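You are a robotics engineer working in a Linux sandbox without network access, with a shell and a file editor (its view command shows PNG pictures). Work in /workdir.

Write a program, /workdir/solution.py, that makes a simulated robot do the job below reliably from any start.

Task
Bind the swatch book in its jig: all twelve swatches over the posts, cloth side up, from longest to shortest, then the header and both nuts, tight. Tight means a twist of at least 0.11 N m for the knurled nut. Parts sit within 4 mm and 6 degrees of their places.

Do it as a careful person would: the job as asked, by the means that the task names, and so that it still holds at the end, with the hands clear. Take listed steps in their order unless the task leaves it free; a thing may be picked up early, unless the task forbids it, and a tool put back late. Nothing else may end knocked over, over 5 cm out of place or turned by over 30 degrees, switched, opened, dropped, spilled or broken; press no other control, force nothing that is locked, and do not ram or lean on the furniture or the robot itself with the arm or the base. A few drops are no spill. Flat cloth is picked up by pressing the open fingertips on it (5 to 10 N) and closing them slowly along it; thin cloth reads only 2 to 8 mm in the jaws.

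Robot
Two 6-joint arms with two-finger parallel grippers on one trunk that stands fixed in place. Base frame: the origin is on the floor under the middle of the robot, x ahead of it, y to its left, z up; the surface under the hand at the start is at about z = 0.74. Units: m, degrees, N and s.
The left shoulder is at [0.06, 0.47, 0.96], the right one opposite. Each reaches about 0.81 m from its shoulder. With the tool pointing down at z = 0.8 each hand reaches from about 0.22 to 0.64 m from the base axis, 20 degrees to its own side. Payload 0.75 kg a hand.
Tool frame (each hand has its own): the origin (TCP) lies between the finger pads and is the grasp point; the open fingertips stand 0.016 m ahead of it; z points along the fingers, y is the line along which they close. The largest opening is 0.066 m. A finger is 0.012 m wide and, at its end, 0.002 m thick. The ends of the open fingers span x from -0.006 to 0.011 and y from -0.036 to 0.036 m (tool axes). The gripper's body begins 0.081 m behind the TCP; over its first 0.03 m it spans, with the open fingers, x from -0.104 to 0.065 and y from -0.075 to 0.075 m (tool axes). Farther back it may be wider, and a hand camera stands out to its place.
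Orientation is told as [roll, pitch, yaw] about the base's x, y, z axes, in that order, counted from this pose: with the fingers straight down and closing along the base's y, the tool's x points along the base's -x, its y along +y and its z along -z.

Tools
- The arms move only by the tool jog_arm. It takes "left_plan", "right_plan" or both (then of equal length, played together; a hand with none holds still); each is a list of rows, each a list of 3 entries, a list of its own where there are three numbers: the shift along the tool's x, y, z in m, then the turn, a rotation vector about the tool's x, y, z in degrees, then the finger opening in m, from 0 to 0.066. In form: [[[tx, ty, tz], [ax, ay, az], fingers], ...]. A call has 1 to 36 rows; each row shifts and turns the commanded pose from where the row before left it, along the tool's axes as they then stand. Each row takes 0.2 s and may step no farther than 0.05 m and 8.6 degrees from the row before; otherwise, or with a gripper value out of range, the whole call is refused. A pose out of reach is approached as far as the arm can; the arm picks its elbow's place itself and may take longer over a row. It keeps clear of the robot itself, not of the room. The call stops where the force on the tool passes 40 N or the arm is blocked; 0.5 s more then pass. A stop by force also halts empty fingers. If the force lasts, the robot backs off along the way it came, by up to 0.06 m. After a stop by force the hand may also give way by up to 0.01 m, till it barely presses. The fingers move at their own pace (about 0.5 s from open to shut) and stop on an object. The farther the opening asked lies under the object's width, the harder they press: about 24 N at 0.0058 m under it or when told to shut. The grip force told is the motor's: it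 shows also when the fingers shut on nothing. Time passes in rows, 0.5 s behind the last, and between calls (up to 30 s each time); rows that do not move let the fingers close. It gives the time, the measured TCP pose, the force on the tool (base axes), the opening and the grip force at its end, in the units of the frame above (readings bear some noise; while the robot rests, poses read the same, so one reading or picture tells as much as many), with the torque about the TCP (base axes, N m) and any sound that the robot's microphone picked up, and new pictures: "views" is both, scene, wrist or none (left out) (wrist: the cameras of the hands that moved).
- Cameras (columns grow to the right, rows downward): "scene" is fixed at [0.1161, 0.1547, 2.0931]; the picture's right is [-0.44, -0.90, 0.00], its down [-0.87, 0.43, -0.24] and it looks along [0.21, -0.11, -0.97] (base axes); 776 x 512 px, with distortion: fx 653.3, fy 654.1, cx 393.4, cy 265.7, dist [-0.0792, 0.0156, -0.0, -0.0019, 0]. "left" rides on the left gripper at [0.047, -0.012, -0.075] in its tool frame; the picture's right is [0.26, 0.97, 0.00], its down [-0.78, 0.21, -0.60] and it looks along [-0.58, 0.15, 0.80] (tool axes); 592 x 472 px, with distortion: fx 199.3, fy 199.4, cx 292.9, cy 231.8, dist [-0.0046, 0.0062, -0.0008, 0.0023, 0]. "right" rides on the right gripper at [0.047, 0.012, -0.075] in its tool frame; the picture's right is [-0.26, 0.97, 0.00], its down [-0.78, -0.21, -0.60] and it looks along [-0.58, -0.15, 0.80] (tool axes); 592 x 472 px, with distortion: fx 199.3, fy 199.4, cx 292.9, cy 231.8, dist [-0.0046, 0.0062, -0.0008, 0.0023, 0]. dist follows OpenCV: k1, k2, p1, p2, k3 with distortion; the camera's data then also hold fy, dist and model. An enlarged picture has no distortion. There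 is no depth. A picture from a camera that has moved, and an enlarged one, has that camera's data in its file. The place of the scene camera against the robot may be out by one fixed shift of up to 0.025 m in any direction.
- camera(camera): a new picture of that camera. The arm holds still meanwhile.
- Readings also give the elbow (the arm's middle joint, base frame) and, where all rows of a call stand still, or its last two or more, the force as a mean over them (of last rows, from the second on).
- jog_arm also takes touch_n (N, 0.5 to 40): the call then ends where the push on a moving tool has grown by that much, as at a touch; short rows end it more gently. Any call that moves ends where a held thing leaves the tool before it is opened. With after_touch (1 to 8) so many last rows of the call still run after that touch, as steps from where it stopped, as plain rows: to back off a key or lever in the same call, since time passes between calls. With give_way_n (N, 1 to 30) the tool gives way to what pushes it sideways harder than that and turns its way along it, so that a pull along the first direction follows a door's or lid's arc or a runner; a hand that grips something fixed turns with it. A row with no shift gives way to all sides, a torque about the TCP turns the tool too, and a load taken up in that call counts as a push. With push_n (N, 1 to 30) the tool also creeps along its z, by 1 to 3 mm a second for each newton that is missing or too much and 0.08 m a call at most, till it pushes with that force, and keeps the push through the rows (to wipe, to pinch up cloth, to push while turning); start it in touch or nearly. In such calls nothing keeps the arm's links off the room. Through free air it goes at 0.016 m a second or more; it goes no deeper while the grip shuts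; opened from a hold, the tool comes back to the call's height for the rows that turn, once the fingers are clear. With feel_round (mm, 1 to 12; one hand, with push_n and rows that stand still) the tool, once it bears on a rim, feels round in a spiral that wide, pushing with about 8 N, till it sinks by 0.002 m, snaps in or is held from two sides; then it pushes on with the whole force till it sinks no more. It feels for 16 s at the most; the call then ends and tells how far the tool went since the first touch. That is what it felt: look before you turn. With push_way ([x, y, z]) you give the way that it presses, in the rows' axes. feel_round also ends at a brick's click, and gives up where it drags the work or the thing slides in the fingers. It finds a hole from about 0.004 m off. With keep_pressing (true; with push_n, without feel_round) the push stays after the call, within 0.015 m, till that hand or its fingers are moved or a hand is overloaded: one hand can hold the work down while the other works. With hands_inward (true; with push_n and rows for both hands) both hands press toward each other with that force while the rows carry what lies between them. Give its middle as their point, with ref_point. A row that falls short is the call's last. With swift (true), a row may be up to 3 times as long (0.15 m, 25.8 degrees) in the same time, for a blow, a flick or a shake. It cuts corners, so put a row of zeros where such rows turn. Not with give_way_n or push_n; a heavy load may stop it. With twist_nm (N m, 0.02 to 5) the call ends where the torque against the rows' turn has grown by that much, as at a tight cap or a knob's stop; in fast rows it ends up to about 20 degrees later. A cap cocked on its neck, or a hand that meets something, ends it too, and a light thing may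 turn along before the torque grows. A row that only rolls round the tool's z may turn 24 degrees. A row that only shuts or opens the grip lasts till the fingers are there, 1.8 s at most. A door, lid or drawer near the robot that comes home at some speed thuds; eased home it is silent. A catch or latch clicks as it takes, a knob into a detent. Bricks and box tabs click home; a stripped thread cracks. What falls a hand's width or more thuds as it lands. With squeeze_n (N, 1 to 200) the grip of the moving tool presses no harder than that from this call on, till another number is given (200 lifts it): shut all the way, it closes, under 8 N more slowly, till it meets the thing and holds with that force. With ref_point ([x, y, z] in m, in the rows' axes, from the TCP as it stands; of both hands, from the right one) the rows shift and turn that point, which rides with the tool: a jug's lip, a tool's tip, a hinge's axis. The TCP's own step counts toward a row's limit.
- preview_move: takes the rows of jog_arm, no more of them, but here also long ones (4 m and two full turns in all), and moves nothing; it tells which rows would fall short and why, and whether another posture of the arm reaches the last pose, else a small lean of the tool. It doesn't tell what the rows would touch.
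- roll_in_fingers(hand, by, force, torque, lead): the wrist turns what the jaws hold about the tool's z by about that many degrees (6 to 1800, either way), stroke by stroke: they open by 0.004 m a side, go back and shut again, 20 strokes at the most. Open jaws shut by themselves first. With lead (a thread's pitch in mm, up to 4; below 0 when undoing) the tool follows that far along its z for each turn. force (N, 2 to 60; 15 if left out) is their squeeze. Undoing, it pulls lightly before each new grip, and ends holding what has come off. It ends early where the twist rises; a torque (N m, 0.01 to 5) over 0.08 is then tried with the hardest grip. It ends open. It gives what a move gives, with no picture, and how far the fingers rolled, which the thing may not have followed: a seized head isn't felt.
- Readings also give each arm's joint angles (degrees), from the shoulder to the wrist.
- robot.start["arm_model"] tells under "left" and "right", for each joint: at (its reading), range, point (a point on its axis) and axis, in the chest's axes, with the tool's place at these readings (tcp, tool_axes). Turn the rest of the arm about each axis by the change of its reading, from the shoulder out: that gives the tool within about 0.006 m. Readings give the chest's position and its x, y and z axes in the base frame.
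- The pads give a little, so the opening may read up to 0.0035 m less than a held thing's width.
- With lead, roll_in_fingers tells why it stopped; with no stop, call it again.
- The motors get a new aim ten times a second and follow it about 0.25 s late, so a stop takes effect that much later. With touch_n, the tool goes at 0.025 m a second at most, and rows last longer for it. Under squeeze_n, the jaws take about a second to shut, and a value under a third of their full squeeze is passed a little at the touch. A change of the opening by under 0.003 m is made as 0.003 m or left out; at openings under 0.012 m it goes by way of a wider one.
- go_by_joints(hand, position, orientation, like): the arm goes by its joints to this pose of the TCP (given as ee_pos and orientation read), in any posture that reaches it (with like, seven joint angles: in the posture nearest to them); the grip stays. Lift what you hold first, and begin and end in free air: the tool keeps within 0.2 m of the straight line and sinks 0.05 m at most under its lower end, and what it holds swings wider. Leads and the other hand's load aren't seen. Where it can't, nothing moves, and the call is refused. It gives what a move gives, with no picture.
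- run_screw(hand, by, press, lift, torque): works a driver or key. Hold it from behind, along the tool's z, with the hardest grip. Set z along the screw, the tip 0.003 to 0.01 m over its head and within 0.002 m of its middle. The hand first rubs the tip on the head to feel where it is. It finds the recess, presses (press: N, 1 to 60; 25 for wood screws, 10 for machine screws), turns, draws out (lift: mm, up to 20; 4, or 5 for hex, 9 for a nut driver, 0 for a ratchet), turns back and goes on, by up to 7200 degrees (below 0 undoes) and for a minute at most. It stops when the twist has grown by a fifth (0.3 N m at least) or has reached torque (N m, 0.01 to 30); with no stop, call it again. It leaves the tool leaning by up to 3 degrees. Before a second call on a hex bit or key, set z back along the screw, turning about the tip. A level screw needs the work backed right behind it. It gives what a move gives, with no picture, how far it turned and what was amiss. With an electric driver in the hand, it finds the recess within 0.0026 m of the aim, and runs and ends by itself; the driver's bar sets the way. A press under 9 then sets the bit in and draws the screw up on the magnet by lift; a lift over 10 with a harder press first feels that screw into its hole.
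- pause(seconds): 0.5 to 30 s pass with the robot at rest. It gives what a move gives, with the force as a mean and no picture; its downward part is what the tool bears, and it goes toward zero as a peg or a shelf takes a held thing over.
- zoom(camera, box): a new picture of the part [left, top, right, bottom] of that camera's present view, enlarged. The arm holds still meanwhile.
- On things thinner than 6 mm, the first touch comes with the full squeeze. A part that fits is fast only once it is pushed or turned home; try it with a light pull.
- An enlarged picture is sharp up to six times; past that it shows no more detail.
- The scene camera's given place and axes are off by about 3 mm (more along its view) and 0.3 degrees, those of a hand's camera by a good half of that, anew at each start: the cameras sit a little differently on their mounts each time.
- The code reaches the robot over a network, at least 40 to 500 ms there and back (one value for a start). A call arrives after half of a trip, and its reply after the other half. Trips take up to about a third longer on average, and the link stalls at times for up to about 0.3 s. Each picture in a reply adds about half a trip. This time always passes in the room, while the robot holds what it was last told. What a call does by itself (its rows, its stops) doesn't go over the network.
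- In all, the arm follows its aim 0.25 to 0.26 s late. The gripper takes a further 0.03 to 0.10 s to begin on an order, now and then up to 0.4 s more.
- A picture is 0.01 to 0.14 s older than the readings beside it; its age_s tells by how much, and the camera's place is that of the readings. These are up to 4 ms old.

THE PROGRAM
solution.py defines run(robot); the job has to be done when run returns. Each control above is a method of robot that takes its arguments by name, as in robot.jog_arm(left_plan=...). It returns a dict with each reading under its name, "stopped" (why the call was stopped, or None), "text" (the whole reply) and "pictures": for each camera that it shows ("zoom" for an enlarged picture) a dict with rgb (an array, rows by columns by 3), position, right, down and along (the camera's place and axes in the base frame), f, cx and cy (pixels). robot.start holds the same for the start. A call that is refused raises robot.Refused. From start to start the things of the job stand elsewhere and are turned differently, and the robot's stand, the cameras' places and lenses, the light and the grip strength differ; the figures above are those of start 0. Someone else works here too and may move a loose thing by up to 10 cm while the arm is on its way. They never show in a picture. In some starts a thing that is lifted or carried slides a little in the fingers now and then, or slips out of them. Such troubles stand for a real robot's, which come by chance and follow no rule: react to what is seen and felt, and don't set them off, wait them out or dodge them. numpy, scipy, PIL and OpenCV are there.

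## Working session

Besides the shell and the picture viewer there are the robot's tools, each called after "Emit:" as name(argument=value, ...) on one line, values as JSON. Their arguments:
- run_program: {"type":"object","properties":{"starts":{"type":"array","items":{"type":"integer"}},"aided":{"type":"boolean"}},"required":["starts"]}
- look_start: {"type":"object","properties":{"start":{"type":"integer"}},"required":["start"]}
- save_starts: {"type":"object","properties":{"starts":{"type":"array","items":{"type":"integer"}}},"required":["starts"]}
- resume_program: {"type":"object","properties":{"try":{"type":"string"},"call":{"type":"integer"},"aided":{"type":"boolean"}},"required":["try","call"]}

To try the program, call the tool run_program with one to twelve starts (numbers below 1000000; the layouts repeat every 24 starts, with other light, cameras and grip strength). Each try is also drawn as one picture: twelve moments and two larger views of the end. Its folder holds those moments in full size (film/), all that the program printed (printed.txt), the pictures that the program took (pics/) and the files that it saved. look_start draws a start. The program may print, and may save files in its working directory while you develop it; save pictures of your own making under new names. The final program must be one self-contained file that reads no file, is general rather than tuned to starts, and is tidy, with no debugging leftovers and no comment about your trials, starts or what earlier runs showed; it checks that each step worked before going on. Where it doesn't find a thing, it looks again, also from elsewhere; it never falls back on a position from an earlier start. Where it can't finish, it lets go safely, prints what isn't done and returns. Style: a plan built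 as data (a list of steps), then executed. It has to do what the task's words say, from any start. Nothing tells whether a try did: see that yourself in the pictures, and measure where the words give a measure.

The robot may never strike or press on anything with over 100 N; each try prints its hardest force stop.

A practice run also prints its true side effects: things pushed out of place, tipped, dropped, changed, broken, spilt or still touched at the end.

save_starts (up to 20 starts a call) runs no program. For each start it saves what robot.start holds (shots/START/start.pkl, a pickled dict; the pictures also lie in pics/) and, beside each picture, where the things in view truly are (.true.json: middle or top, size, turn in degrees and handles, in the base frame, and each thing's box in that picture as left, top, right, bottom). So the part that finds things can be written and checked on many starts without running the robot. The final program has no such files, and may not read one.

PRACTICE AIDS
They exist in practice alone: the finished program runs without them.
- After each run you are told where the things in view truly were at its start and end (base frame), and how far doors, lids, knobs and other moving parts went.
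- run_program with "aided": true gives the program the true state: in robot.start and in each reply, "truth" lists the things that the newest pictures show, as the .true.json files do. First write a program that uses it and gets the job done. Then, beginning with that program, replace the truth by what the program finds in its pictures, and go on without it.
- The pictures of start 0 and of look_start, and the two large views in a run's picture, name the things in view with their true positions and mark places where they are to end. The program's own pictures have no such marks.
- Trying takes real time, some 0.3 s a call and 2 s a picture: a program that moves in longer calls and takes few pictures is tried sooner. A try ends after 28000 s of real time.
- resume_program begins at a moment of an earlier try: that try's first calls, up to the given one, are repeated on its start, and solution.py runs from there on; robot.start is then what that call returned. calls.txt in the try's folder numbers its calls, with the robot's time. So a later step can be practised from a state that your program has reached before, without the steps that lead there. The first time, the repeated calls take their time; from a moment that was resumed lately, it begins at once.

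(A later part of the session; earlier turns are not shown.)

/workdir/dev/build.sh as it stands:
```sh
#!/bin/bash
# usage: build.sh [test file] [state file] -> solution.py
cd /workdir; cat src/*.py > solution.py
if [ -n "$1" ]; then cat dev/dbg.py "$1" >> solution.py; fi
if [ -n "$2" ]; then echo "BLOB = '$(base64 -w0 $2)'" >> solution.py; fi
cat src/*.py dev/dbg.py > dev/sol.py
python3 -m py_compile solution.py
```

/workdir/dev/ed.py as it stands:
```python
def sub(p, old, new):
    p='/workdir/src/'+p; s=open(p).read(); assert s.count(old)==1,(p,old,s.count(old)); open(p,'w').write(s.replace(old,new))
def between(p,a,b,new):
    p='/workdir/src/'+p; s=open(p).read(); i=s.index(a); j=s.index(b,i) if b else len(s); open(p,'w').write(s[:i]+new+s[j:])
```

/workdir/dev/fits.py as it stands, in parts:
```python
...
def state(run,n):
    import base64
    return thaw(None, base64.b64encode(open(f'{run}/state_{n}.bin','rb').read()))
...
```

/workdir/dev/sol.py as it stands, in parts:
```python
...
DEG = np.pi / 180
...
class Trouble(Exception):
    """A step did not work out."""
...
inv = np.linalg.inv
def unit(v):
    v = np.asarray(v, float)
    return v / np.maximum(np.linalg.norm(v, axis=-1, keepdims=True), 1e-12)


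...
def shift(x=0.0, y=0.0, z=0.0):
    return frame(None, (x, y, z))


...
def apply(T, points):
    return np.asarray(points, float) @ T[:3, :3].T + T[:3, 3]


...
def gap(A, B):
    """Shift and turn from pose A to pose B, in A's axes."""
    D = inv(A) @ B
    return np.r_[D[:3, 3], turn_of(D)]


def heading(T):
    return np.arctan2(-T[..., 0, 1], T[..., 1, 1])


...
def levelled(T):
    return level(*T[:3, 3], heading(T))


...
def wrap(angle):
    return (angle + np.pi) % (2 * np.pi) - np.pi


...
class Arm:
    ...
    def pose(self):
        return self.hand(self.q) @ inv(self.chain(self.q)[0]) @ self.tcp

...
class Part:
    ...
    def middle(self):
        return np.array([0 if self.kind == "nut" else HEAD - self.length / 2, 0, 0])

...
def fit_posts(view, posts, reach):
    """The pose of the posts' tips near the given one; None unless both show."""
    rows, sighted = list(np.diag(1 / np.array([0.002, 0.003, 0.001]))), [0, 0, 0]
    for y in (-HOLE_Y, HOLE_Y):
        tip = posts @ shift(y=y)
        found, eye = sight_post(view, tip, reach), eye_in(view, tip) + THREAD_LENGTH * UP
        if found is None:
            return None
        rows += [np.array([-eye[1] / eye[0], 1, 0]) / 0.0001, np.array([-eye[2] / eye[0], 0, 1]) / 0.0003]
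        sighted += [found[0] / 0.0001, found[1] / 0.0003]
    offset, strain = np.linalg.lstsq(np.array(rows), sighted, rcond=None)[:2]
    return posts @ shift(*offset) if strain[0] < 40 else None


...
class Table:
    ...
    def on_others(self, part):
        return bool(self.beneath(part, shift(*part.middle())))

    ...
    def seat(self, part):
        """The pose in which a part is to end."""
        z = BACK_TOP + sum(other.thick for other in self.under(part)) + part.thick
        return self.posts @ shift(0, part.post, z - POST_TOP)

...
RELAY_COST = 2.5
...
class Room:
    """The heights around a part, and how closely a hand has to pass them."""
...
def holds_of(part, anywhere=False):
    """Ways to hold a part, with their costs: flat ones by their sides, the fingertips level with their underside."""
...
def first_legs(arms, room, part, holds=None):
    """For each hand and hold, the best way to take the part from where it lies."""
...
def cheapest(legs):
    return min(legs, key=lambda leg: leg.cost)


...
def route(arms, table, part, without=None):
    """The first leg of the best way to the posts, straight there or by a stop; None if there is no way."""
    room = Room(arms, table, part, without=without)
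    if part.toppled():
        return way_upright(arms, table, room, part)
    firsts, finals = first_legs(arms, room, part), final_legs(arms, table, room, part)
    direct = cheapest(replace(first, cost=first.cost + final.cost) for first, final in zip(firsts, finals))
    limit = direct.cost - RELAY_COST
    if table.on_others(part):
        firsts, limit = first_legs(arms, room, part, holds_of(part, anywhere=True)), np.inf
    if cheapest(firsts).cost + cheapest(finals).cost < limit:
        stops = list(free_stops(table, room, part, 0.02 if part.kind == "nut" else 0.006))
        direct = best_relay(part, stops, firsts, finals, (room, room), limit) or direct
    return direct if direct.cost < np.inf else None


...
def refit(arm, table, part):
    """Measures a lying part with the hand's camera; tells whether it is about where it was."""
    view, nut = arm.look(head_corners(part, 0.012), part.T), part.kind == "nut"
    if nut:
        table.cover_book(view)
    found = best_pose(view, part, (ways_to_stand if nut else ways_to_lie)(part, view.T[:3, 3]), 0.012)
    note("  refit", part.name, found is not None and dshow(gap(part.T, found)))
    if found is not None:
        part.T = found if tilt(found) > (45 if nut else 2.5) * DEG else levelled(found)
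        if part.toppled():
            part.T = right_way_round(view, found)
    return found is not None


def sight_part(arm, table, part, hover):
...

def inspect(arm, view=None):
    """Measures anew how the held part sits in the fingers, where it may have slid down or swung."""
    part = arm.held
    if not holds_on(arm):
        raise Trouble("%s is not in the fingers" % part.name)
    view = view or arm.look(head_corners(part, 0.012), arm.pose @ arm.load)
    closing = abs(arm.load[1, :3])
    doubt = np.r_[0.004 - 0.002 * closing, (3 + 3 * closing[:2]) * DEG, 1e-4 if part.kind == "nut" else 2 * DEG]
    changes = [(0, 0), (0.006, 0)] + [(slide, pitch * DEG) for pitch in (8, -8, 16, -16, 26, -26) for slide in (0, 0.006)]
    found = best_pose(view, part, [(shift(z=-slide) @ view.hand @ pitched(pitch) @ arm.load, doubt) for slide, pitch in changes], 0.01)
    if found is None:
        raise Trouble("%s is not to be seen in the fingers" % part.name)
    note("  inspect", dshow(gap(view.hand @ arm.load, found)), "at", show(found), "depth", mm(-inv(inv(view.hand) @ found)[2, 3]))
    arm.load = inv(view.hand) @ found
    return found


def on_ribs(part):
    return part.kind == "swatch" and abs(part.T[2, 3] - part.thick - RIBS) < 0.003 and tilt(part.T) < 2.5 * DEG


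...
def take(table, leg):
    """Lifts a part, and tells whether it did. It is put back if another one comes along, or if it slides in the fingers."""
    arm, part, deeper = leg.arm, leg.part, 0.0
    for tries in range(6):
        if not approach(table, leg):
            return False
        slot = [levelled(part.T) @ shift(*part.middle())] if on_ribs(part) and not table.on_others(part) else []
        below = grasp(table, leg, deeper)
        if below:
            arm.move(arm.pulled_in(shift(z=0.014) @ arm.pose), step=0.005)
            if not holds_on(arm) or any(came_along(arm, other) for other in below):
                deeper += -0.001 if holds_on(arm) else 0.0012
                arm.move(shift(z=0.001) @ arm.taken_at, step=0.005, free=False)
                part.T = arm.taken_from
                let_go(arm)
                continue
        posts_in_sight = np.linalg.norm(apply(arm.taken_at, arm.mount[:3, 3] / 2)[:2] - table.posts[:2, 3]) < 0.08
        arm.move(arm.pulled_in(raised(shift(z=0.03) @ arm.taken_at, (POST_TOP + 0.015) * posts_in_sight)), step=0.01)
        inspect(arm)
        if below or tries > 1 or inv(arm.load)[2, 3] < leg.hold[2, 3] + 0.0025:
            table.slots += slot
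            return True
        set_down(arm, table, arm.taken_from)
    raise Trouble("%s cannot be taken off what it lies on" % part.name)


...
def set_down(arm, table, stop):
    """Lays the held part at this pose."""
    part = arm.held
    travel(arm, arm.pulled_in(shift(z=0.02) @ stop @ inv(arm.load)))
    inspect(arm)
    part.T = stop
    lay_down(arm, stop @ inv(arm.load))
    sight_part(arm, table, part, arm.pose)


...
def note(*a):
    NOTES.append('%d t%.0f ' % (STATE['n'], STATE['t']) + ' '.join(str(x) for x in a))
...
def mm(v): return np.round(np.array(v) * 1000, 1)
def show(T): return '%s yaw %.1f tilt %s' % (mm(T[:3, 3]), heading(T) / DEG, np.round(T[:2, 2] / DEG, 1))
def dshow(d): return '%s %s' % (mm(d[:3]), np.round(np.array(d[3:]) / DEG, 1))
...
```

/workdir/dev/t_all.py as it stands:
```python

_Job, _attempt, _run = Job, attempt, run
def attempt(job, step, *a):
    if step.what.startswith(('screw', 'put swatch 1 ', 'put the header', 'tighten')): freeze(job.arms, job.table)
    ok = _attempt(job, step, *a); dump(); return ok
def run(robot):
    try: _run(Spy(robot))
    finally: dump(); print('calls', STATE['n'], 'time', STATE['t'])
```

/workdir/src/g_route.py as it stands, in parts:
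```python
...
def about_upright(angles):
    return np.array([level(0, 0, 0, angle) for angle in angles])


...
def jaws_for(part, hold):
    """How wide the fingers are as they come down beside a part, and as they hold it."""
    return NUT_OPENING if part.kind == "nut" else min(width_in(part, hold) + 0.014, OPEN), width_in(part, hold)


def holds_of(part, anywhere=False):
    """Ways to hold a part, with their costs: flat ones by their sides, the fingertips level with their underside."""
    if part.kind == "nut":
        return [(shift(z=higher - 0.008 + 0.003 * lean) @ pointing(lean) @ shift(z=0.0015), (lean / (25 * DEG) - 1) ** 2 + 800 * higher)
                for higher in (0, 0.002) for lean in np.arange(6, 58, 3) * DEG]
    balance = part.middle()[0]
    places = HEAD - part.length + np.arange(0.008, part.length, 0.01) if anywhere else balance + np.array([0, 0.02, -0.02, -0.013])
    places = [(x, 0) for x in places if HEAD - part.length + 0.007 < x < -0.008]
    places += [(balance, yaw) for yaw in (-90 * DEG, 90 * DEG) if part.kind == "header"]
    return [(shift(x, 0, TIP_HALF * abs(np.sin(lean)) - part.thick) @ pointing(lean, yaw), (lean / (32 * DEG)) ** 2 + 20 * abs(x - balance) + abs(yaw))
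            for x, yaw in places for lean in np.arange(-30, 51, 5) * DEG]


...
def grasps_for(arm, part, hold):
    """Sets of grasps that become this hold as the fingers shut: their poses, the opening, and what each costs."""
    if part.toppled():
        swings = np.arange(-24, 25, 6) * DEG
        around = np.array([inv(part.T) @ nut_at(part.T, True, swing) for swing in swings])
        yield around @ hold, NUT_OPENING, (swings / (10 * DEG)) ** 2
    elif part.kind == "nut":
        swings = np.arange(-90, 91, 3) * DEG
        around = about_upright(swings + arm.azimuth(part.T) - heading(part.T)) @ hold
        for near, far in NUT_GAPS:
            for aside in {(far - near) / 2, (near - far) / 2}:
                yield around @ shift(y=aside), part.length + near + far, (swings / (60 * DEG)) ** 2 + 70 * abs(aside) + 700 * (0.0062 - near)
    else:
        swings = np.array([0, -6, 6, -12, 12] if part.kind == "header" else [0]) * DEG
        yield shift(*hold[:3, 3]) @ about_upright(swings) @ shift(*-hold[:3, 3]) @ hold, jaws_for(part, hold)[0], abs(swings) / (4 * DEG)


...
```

View /tmp/m.png

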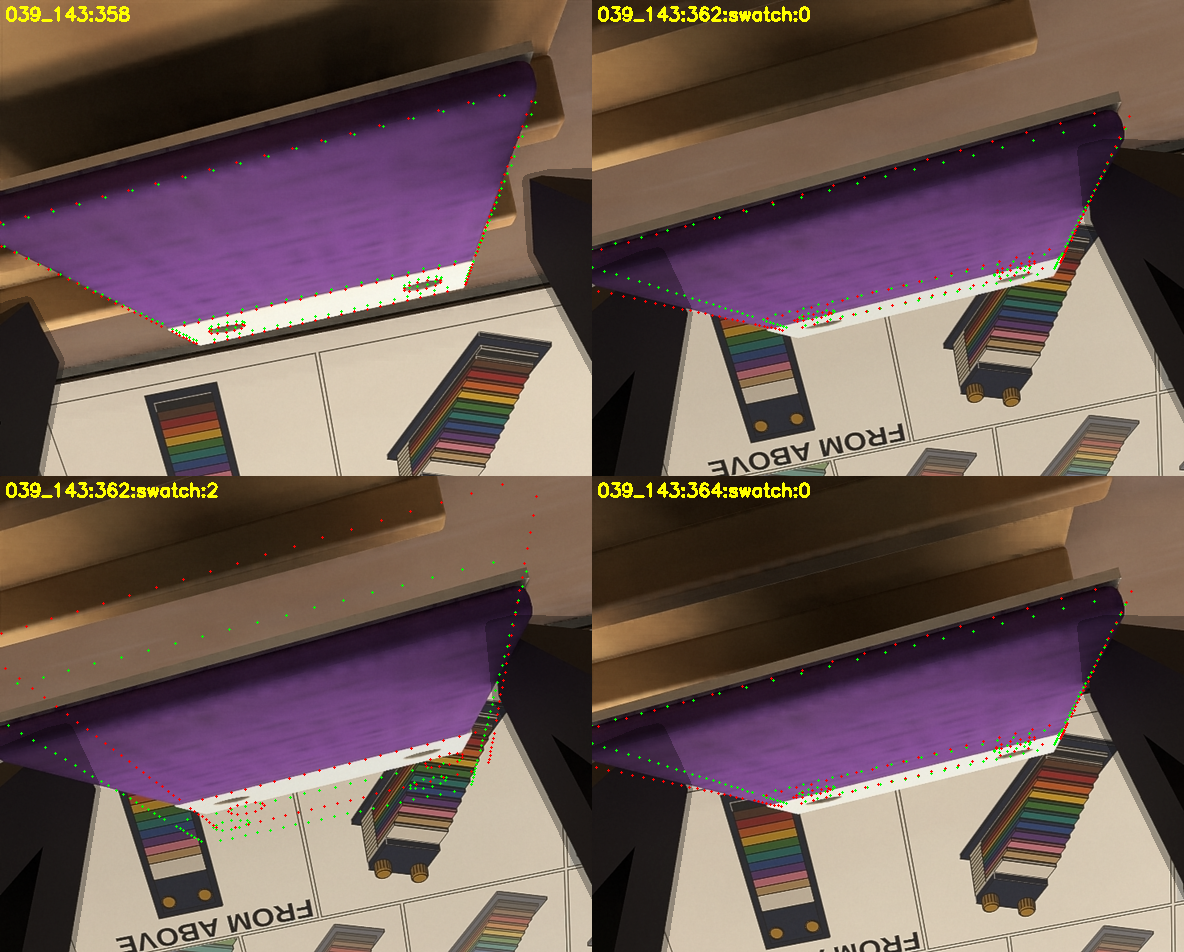

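```bash
cd /workdir && grep -h "== LEG swatch\|== LEG the header" runs/03[689]_*/notes.txt | awk '{for(i=1;i<=NF;i++) if($i=="lean") l=$(i+1); s=($0~/STOP/)?"relay":"final"; c[s" "l]++} END{for(k in c) print k, c[k]}' | sort -k1,1 -k2,2n | tr '\n' ';'; echo; grep "== LEG swatch\|== LEG the header" runs/03[689]_*/notes.txt | grep "lean \(45\|50\)" | cut -c6-150; cat > /tmp/reach.py <<'EOF'
import sys; sys.path.insert(0,'/workdir/dev')
from fits import *
import sol
def load_state(r):
    S=sorted(int(f.split('_')[-1][:-4]) for f in glob.glob(r+'/state_*.bin'))
    return state(r,S[0])
def elev(arm,hold): return np.arcsin(unit(apply(hold,arm.mount[:3,3]))[2])/DEG
def one(r):
    arms,tb=load_state(r); out=[]
    for part in tb.swatches:
        far=min(np.linalg.norm(part.T[:2,3]-a.points[1,:2]) for a in arms)
        if far<0.66: continue
        T0=part.T; row=[]
        for d in (0,0.01,0.02,0.035):
            part.T=shift(d)@T0
            room=Room(arms,tb,part,True)
            holds=holds_of(part,True) if ANY else holds_of(part)
            leg=cheapest(first_legs(arms,room,part,holds))
            row.append('%.1f/l%.0f/x%.0f/e%.0f/s%.0f'%(leg.cost,np.arccos(-leg.hold[2,2])/DEG,(leg.hold[0,3]-part.middle()[0])*1000,elev(leg.arm,leg.hold),heading(leg.grasp)/DEG) if leg.cost<np.inf else '-')
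        part.T=T0
        if row[0]=='-' or float(row[0].split('/')[0])>LIM or row[1]=='-': out.append('%s L%d %s %.3f %s'%(r[5:],int(r.split('start')[1])%24,part.name,far,'  '.join(row)))
    return '\n'.join(out)
ANY=int(sys.argv[1]); LIM=float(sys.argv[2])
if __name__=='__main__':
    from multiprocessing import Pool
    for o in Pool(2).imap(one,sorted(glob.glob('runs/03[689]_start*'))):
        if o: print(o,flush=True)
EOF
time python3 /tmp/reach.py 0 2.5
```

```text
final 0 36;final 5 36;final 10 54;final 15 88;final 20 76;final 25 65;final 30 37;final 35 21;final 40 2;relay 0 43;relay 5 16;relay 10 14;relay 15 12;relay 20 5;relay 25 5;relay 30 11;relay 35 2;relay 50 3;
036_start119/notes.txt:385 t609 == LEG swatch 9 right cost 5.4 lean 50 [629.7 -21.8 759. ] yaw 2.0 tilt [0.1 0. ] STOP [452.9 -33.8 760. ] yaw -1
038_start129/notes.txt:399 t588 == LEG swatch 9 right cost 4.7 lean 50 [677.7 -39.1 759. ] yaw 10.9 tilt [-0.   0.1] STOP [373.4 -57.  745. ] yaw
039_start143/notes.txt:353 t568 == LEG swatch 9 right cost 6.4 lean 50 [649.7  -7.1 759. ] yaw 1.3 tilt [-0.   0.1] STOP [474.5 -21.6 759.4] yaw 
036_start119 L23 swatch 9 0.725 4.6/l50/x-20/e10/s-0  -  -  -
038_start129 L9 swatch 9 0.753 3.2/l50/x-20/e9/s-0  5.1/l50/x-20/e9/s-0  -  -
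039_start143 L23 swatch 9 0.750 5.6/l50/x-20/e8/s-0  -  -  -
real	0m16.190s
user	0m29.978s
sys	0m0.745s
```

```bash
cd /workdir && PYTHONPATH=dev python3 - <<'EOF'
from ed import *
sub('g_route.py','swings = np.array([0, -6, 6, -12, 12] if part.kind == "header" else [0]) * DEG','swings = np.array([0, -6, 6, -12, 12]) * DEG')
sub('g_route.py','np.arange(-30, 51, 5)','np.arange(-30, 46, 5)')
EOF
dev/build.sh dev/t_all.py; time python3 /tmp/reach.py 0 2.0;  time python3 /tmp/reach.py 1 2.0
```

```text
036_start119 L23 swatch 9 0.725 4.3/l45/x-20/e13/s6  5.3/l45/x-20/e13/s6  6.1/l45/x-20/e13/s12  -
038_start129 L9 swatch 9 0.753 4.1/l45/x-20/e13/s-0  5.5/l45/x-20/e13/s6  7.8/l45/x-20/e13/s12  -
039_start135 L15 swatch 9 0.665 2.1/l30/x-20/e21/s-0  2.5/l35/x-20/e18/s-0  3.7/l35/x-13/e19/s6  4.4/l45/x-20/e12/s6
039_start137 L17 swatch 9 0.724 2.1/l35/x-20/e19/s-0  2.2/l40/x-20/e16/s-0  2.5/l40/x-20/e16/s-0  2.9/l45/x-20/e13/s-0
039_start143 L23 swatch 9 0.750 4.4/l45/x-20/e12/s6  5.7/l45/x-20/e12/s12  6.5/l45/x-20/e12/s12  -
036_start119 L23 swatch 9 0.725 3.1/l45/x-38/e12/s-0  3.8/l45/x-38/e12/s-0  4.7/l45/x-38/e12/s6  6.2/l45/x-38/e12/s12
038_start129 L9 swatch 9 0.753 2.9/l40/x-38/e14/s-0  3.2/l45/x-38/e11/s-0  4.2/l45/x-38/e11/s-0  6.7/l45/x-38/e11/s12
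039_start135 L15 swatch 9 0.665 2.1/l30/x-18/e22/s-0  2.4/l30/x-38/e19/s-0  2.8/l35/x-38/e16/s-0  4.2/l35/x-38/e16/s6
039_start143 L23 swatch 9 0.750 3.2/l45/x-38/e10/s-0  4.5/l40/x-38/e13/s6  4.8/l45/x-38/e10/s6  6.4/l45/x-38/e10/s12
real	0m15.410s
user	0m28.991s
sys	0m0.651s

real	0m29.049s
user	0m53.182s
sys	0m0.646s
```

```bash
cd /workdir && PYTHONPATH=dev python3 - <<'EOF'
from ed import *
sub('g_route.py','''    if table.on_others(part):
        firsts, limit = first_legs(arms, room, part, holds_of(part, anywhere=True)), np.inf
''','''    if part.kind != "nut" and (table.on_others(part) or cheapest(firsts).cost > RELAY_COST):
        firsts += first_legs(arms, room, part, holds_of(part, anywhere=True))
''')
sub('g_route.py','    limit = direct.cost - RELAY_COST\n','    limit = np.inf if table.on_others(part) else direct.cost - RELAY_COST\n')
sub('h_carry.py','''def inspect(arm, view=None):
    """Measures anew how the held part sits in the fingers, where it may have slid down or swung."""''','''def inspect(arm, view=None, needed=True):
    """Measures anew how the held part sits in the fingers, where it may have slid down or swung; gives its pose."""''')
sub('h_carry.py','''    if found is None:
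        raise Trouble("%s is not to be seen in the fingers" % part.name)
    note("  inspect", dshow(gap(view.hand @ arm.load, found)), "at", show(found), "depth", mm(-inv(inv(view.hand) @ found)[2, 3]))
    arm.load = inv(view.hand) @ found
    return found
''','''    if found is not None:
        note("  inspect", dshow(gap(view.hand @ arm.load, found)), "at", show(found), "depth", mm(-inv(inv(view.hand) @ found)[2, 3]))
        arm.load = inv(view.hand) @ found
    elif needed or part.kind == "nut":
        raise Trouble("%s is not to be seen in the fingers" % part.name)
    return view.hand @ arm.load
''')
sub('h_carry.py','''step=0.01)
        inspect(arm)
''','''step=0.01)
        inspect(arm, needed=leg.stop is None)
''')
sub('h_carry.py','''stop @ inv(arm.load)))
    inspect(arm)
''','''stop @ inv(arm.load)))
    inspect(arm, needed=False)
''')
EOF
grep -n "def holds_of" -A14 src/g_route.py; git --version 2>/dev/null; cat > /tmp/plans.py <<'EOF'
import sys,time; sys.path.insert(0,'/workdir/dev')
from fits import *
import sol
def elev(arm,hold): return np.arcsin(unit(apply(hold,arm.mount[:3,3]))[2])/DEG
def one(r):
    S=sorted(int(f.split('_')[-1][:-4]) for f in glob.glob(r+'/state_*.bin'))
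    arms,tb=state(r,S[0]); out=[]
    for part in tb.swatches+[tb.header]:
        if part.T is None: out.append('?'); continue
        for k in range(4):
            t0=time.process_time()
            try: leg=route(arms,tb,part)
            except Trouble: leg=None
            if leg is None: out.append(part.name[-2:]+':NONE'); break
            e,s,dx=elev(leg.arm,leg.hold),wrap(heading(leg.grasp)-heading(leg.hold))/DEG,(leg.hold[0,3]-part.middle()[0])*1000
            if e<16 or abs(s)>1 or abs(dx)>21 or time.process_time()-t0>12: out.append('%s%s:c%.1f/l%.0f/x%.0f/e%.0f/s%.0f/%.0fs'%(part.name[-2:].strip(),'r' if leg.stop is not None else 'f',leg.cost,np.arccos(-leg.hold[2,2])/DEG,dx,e,s,time.process_time()-t0))
            if on_ribs(part): slot=[levelled(part.T)@shift(*part.middle())]
            else: slot=[]
            tb.slots+=slot
            if leg.stop is None: break
            part.T=leg.stop
        part.T=tb.seat(part); part.placed=True
    return '%s L%d %s'%(r[5:].replace('start',''),int(r.split('start')[1])%24,' '.join(out))
if __name__=='__main__':
    from multiprocessing import Pool
    cv2.setNumThreads(1)
    for o in Pool(2).imap(one,sorted(sum((glob.glob('runs/'+g) for g in sys.argv[1:]),[]))): print(o,flush=True)
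EOF
dev/build.sh dev/t_all.py; export OMP_NUM_THREADS=1 OPENBLAS_NUM_THREADS=1; time python3 /tmp/plans.py '03[89]_start*' '036_start119'
```

```text
113:def holds_of(part, anywhere=False):
114-    """Ways to hold a part, with their costs: flat ones by their sides, the fingertips level with their underside."""
115-    if part.kind == "nut":
116-        return [(shift(z=higher - 0.008 + 0.003 * lean) @ pointing(lean) @ shift(z=0.0015), (lean / (25 * DEG) - 1) ** 2 + 800 * higher)
117-                for higher in (0, 0.002) for lean in np.arange(6, 58, 3) * DEG]
118-    balance = part.middle()[0]
119-    places = HEAD - part.length + np.arange(0.008, part.length, 0.01) if anywhere else balance + np.array([0, 0.02, -0.02, -0.013])
120-    places = [(x, 0) for x in places if HEAD - part.length + 0.007 < x < -0.008]
121-    places += [(balance, yaw) for yaw in (-90 * DEG, 90 * DEG) if part.kind == "header"]
122-    return [(shift(x, 0, TIP_HALF * abs(np.sin(lean)) - part.thick) @ pointing(lean, yaw), (lean / (32 * DEG)) ** 2 + 20 * abs(x - balance) + abs(yaw))
123-            for x, yaw in places for lean in np.arange(-30, 46, 5) * DEG]
124-
125-
126-def toppled_holds(leans, yaws):
127-    """Ways to hold a nut that lies on its side: by its flanks, or by its ends."""
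036_119 L23 9r:c4.0/l45/x-38/e12/s0/1s
038_124 L4 
038_125 L5 
038_126 L6 
038_127 L7 
038_128 L8 
038_129 L9 9r:c4.5/l45/x-28/e12/s0/1s
038_130 L10 1f:c6.1/l35/x0/e16/s-12/2s
038_131 L11 
038_132 L12 
038_133 L13 
038_134 L14 
038_141 L21 
039_135 L15 
039_136 L16 
039_137 L17 
039_138 L18 
039_139 L19 
039_140 L20 
039_142 L22 
039_143 L23 9r:c4.1/l45/x-38/e10/s0/2s
039_144 L0 
039_145 L1 
039_146 L2 
039_147 L3 
real	4m32.851s
user	8m26.213s
sys	0m1.532s
```

```bash
cd /workdir && grep "== LEG swatch 1 " runs/038_start130/notes.txt | cut -c1-170; PYTHONPATH=dev python3 - <<'EOF'
from ed import *
sub('g_route.py','''        swings = np.array([0, -6, 6, -12, 12]) * DEG
        yield shift(*hold[:3, 3]) @ about_upright(swings) @ shift(*-hold[:3, 3]) @ hold, jaws_for(part, hold)[0], abs(swings) / (4 * DEG)
''','''        swings, ease = np.array([0, -6, 6, -12, 12]) * DEG, (4 if part.kind == "header" else 1.5) * DEG
        yield shift(*hold[:3, 3]) @ about_upright(swings) @ shift(*-hold[:3, 3]) @ hold, jaws_for(part, hold)[0], abs(swings) / ease
''')
EOF
dev/build.sh dev/t_all.py; export OMP_NUM_THREADS=1 OPENBLAS_NUM_THREADS=1; python3 /tmp/plans.py '038_start130' '039_start143'
```

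```text
86 t151 == LEG swatch 1 right cost 0.7 lean 5 [484.  -61.9 759. ] yaw 9.6 tilt [-0.  0.] STOP [320. -34. 745.] yaw -90.0 tilt [0. 0.]
103 t180 == LEG swatch 1 left cost 0.6 lean 15 [320.4 -34.2 744.4] yaw -89.9 tilt [0. 0.] 
038_130 L10 1f:c10.5/l40/x-20/e12/s-6/2s
039_143 L23 9r:c4.1/l45/x-38/e10/s0/1s
```

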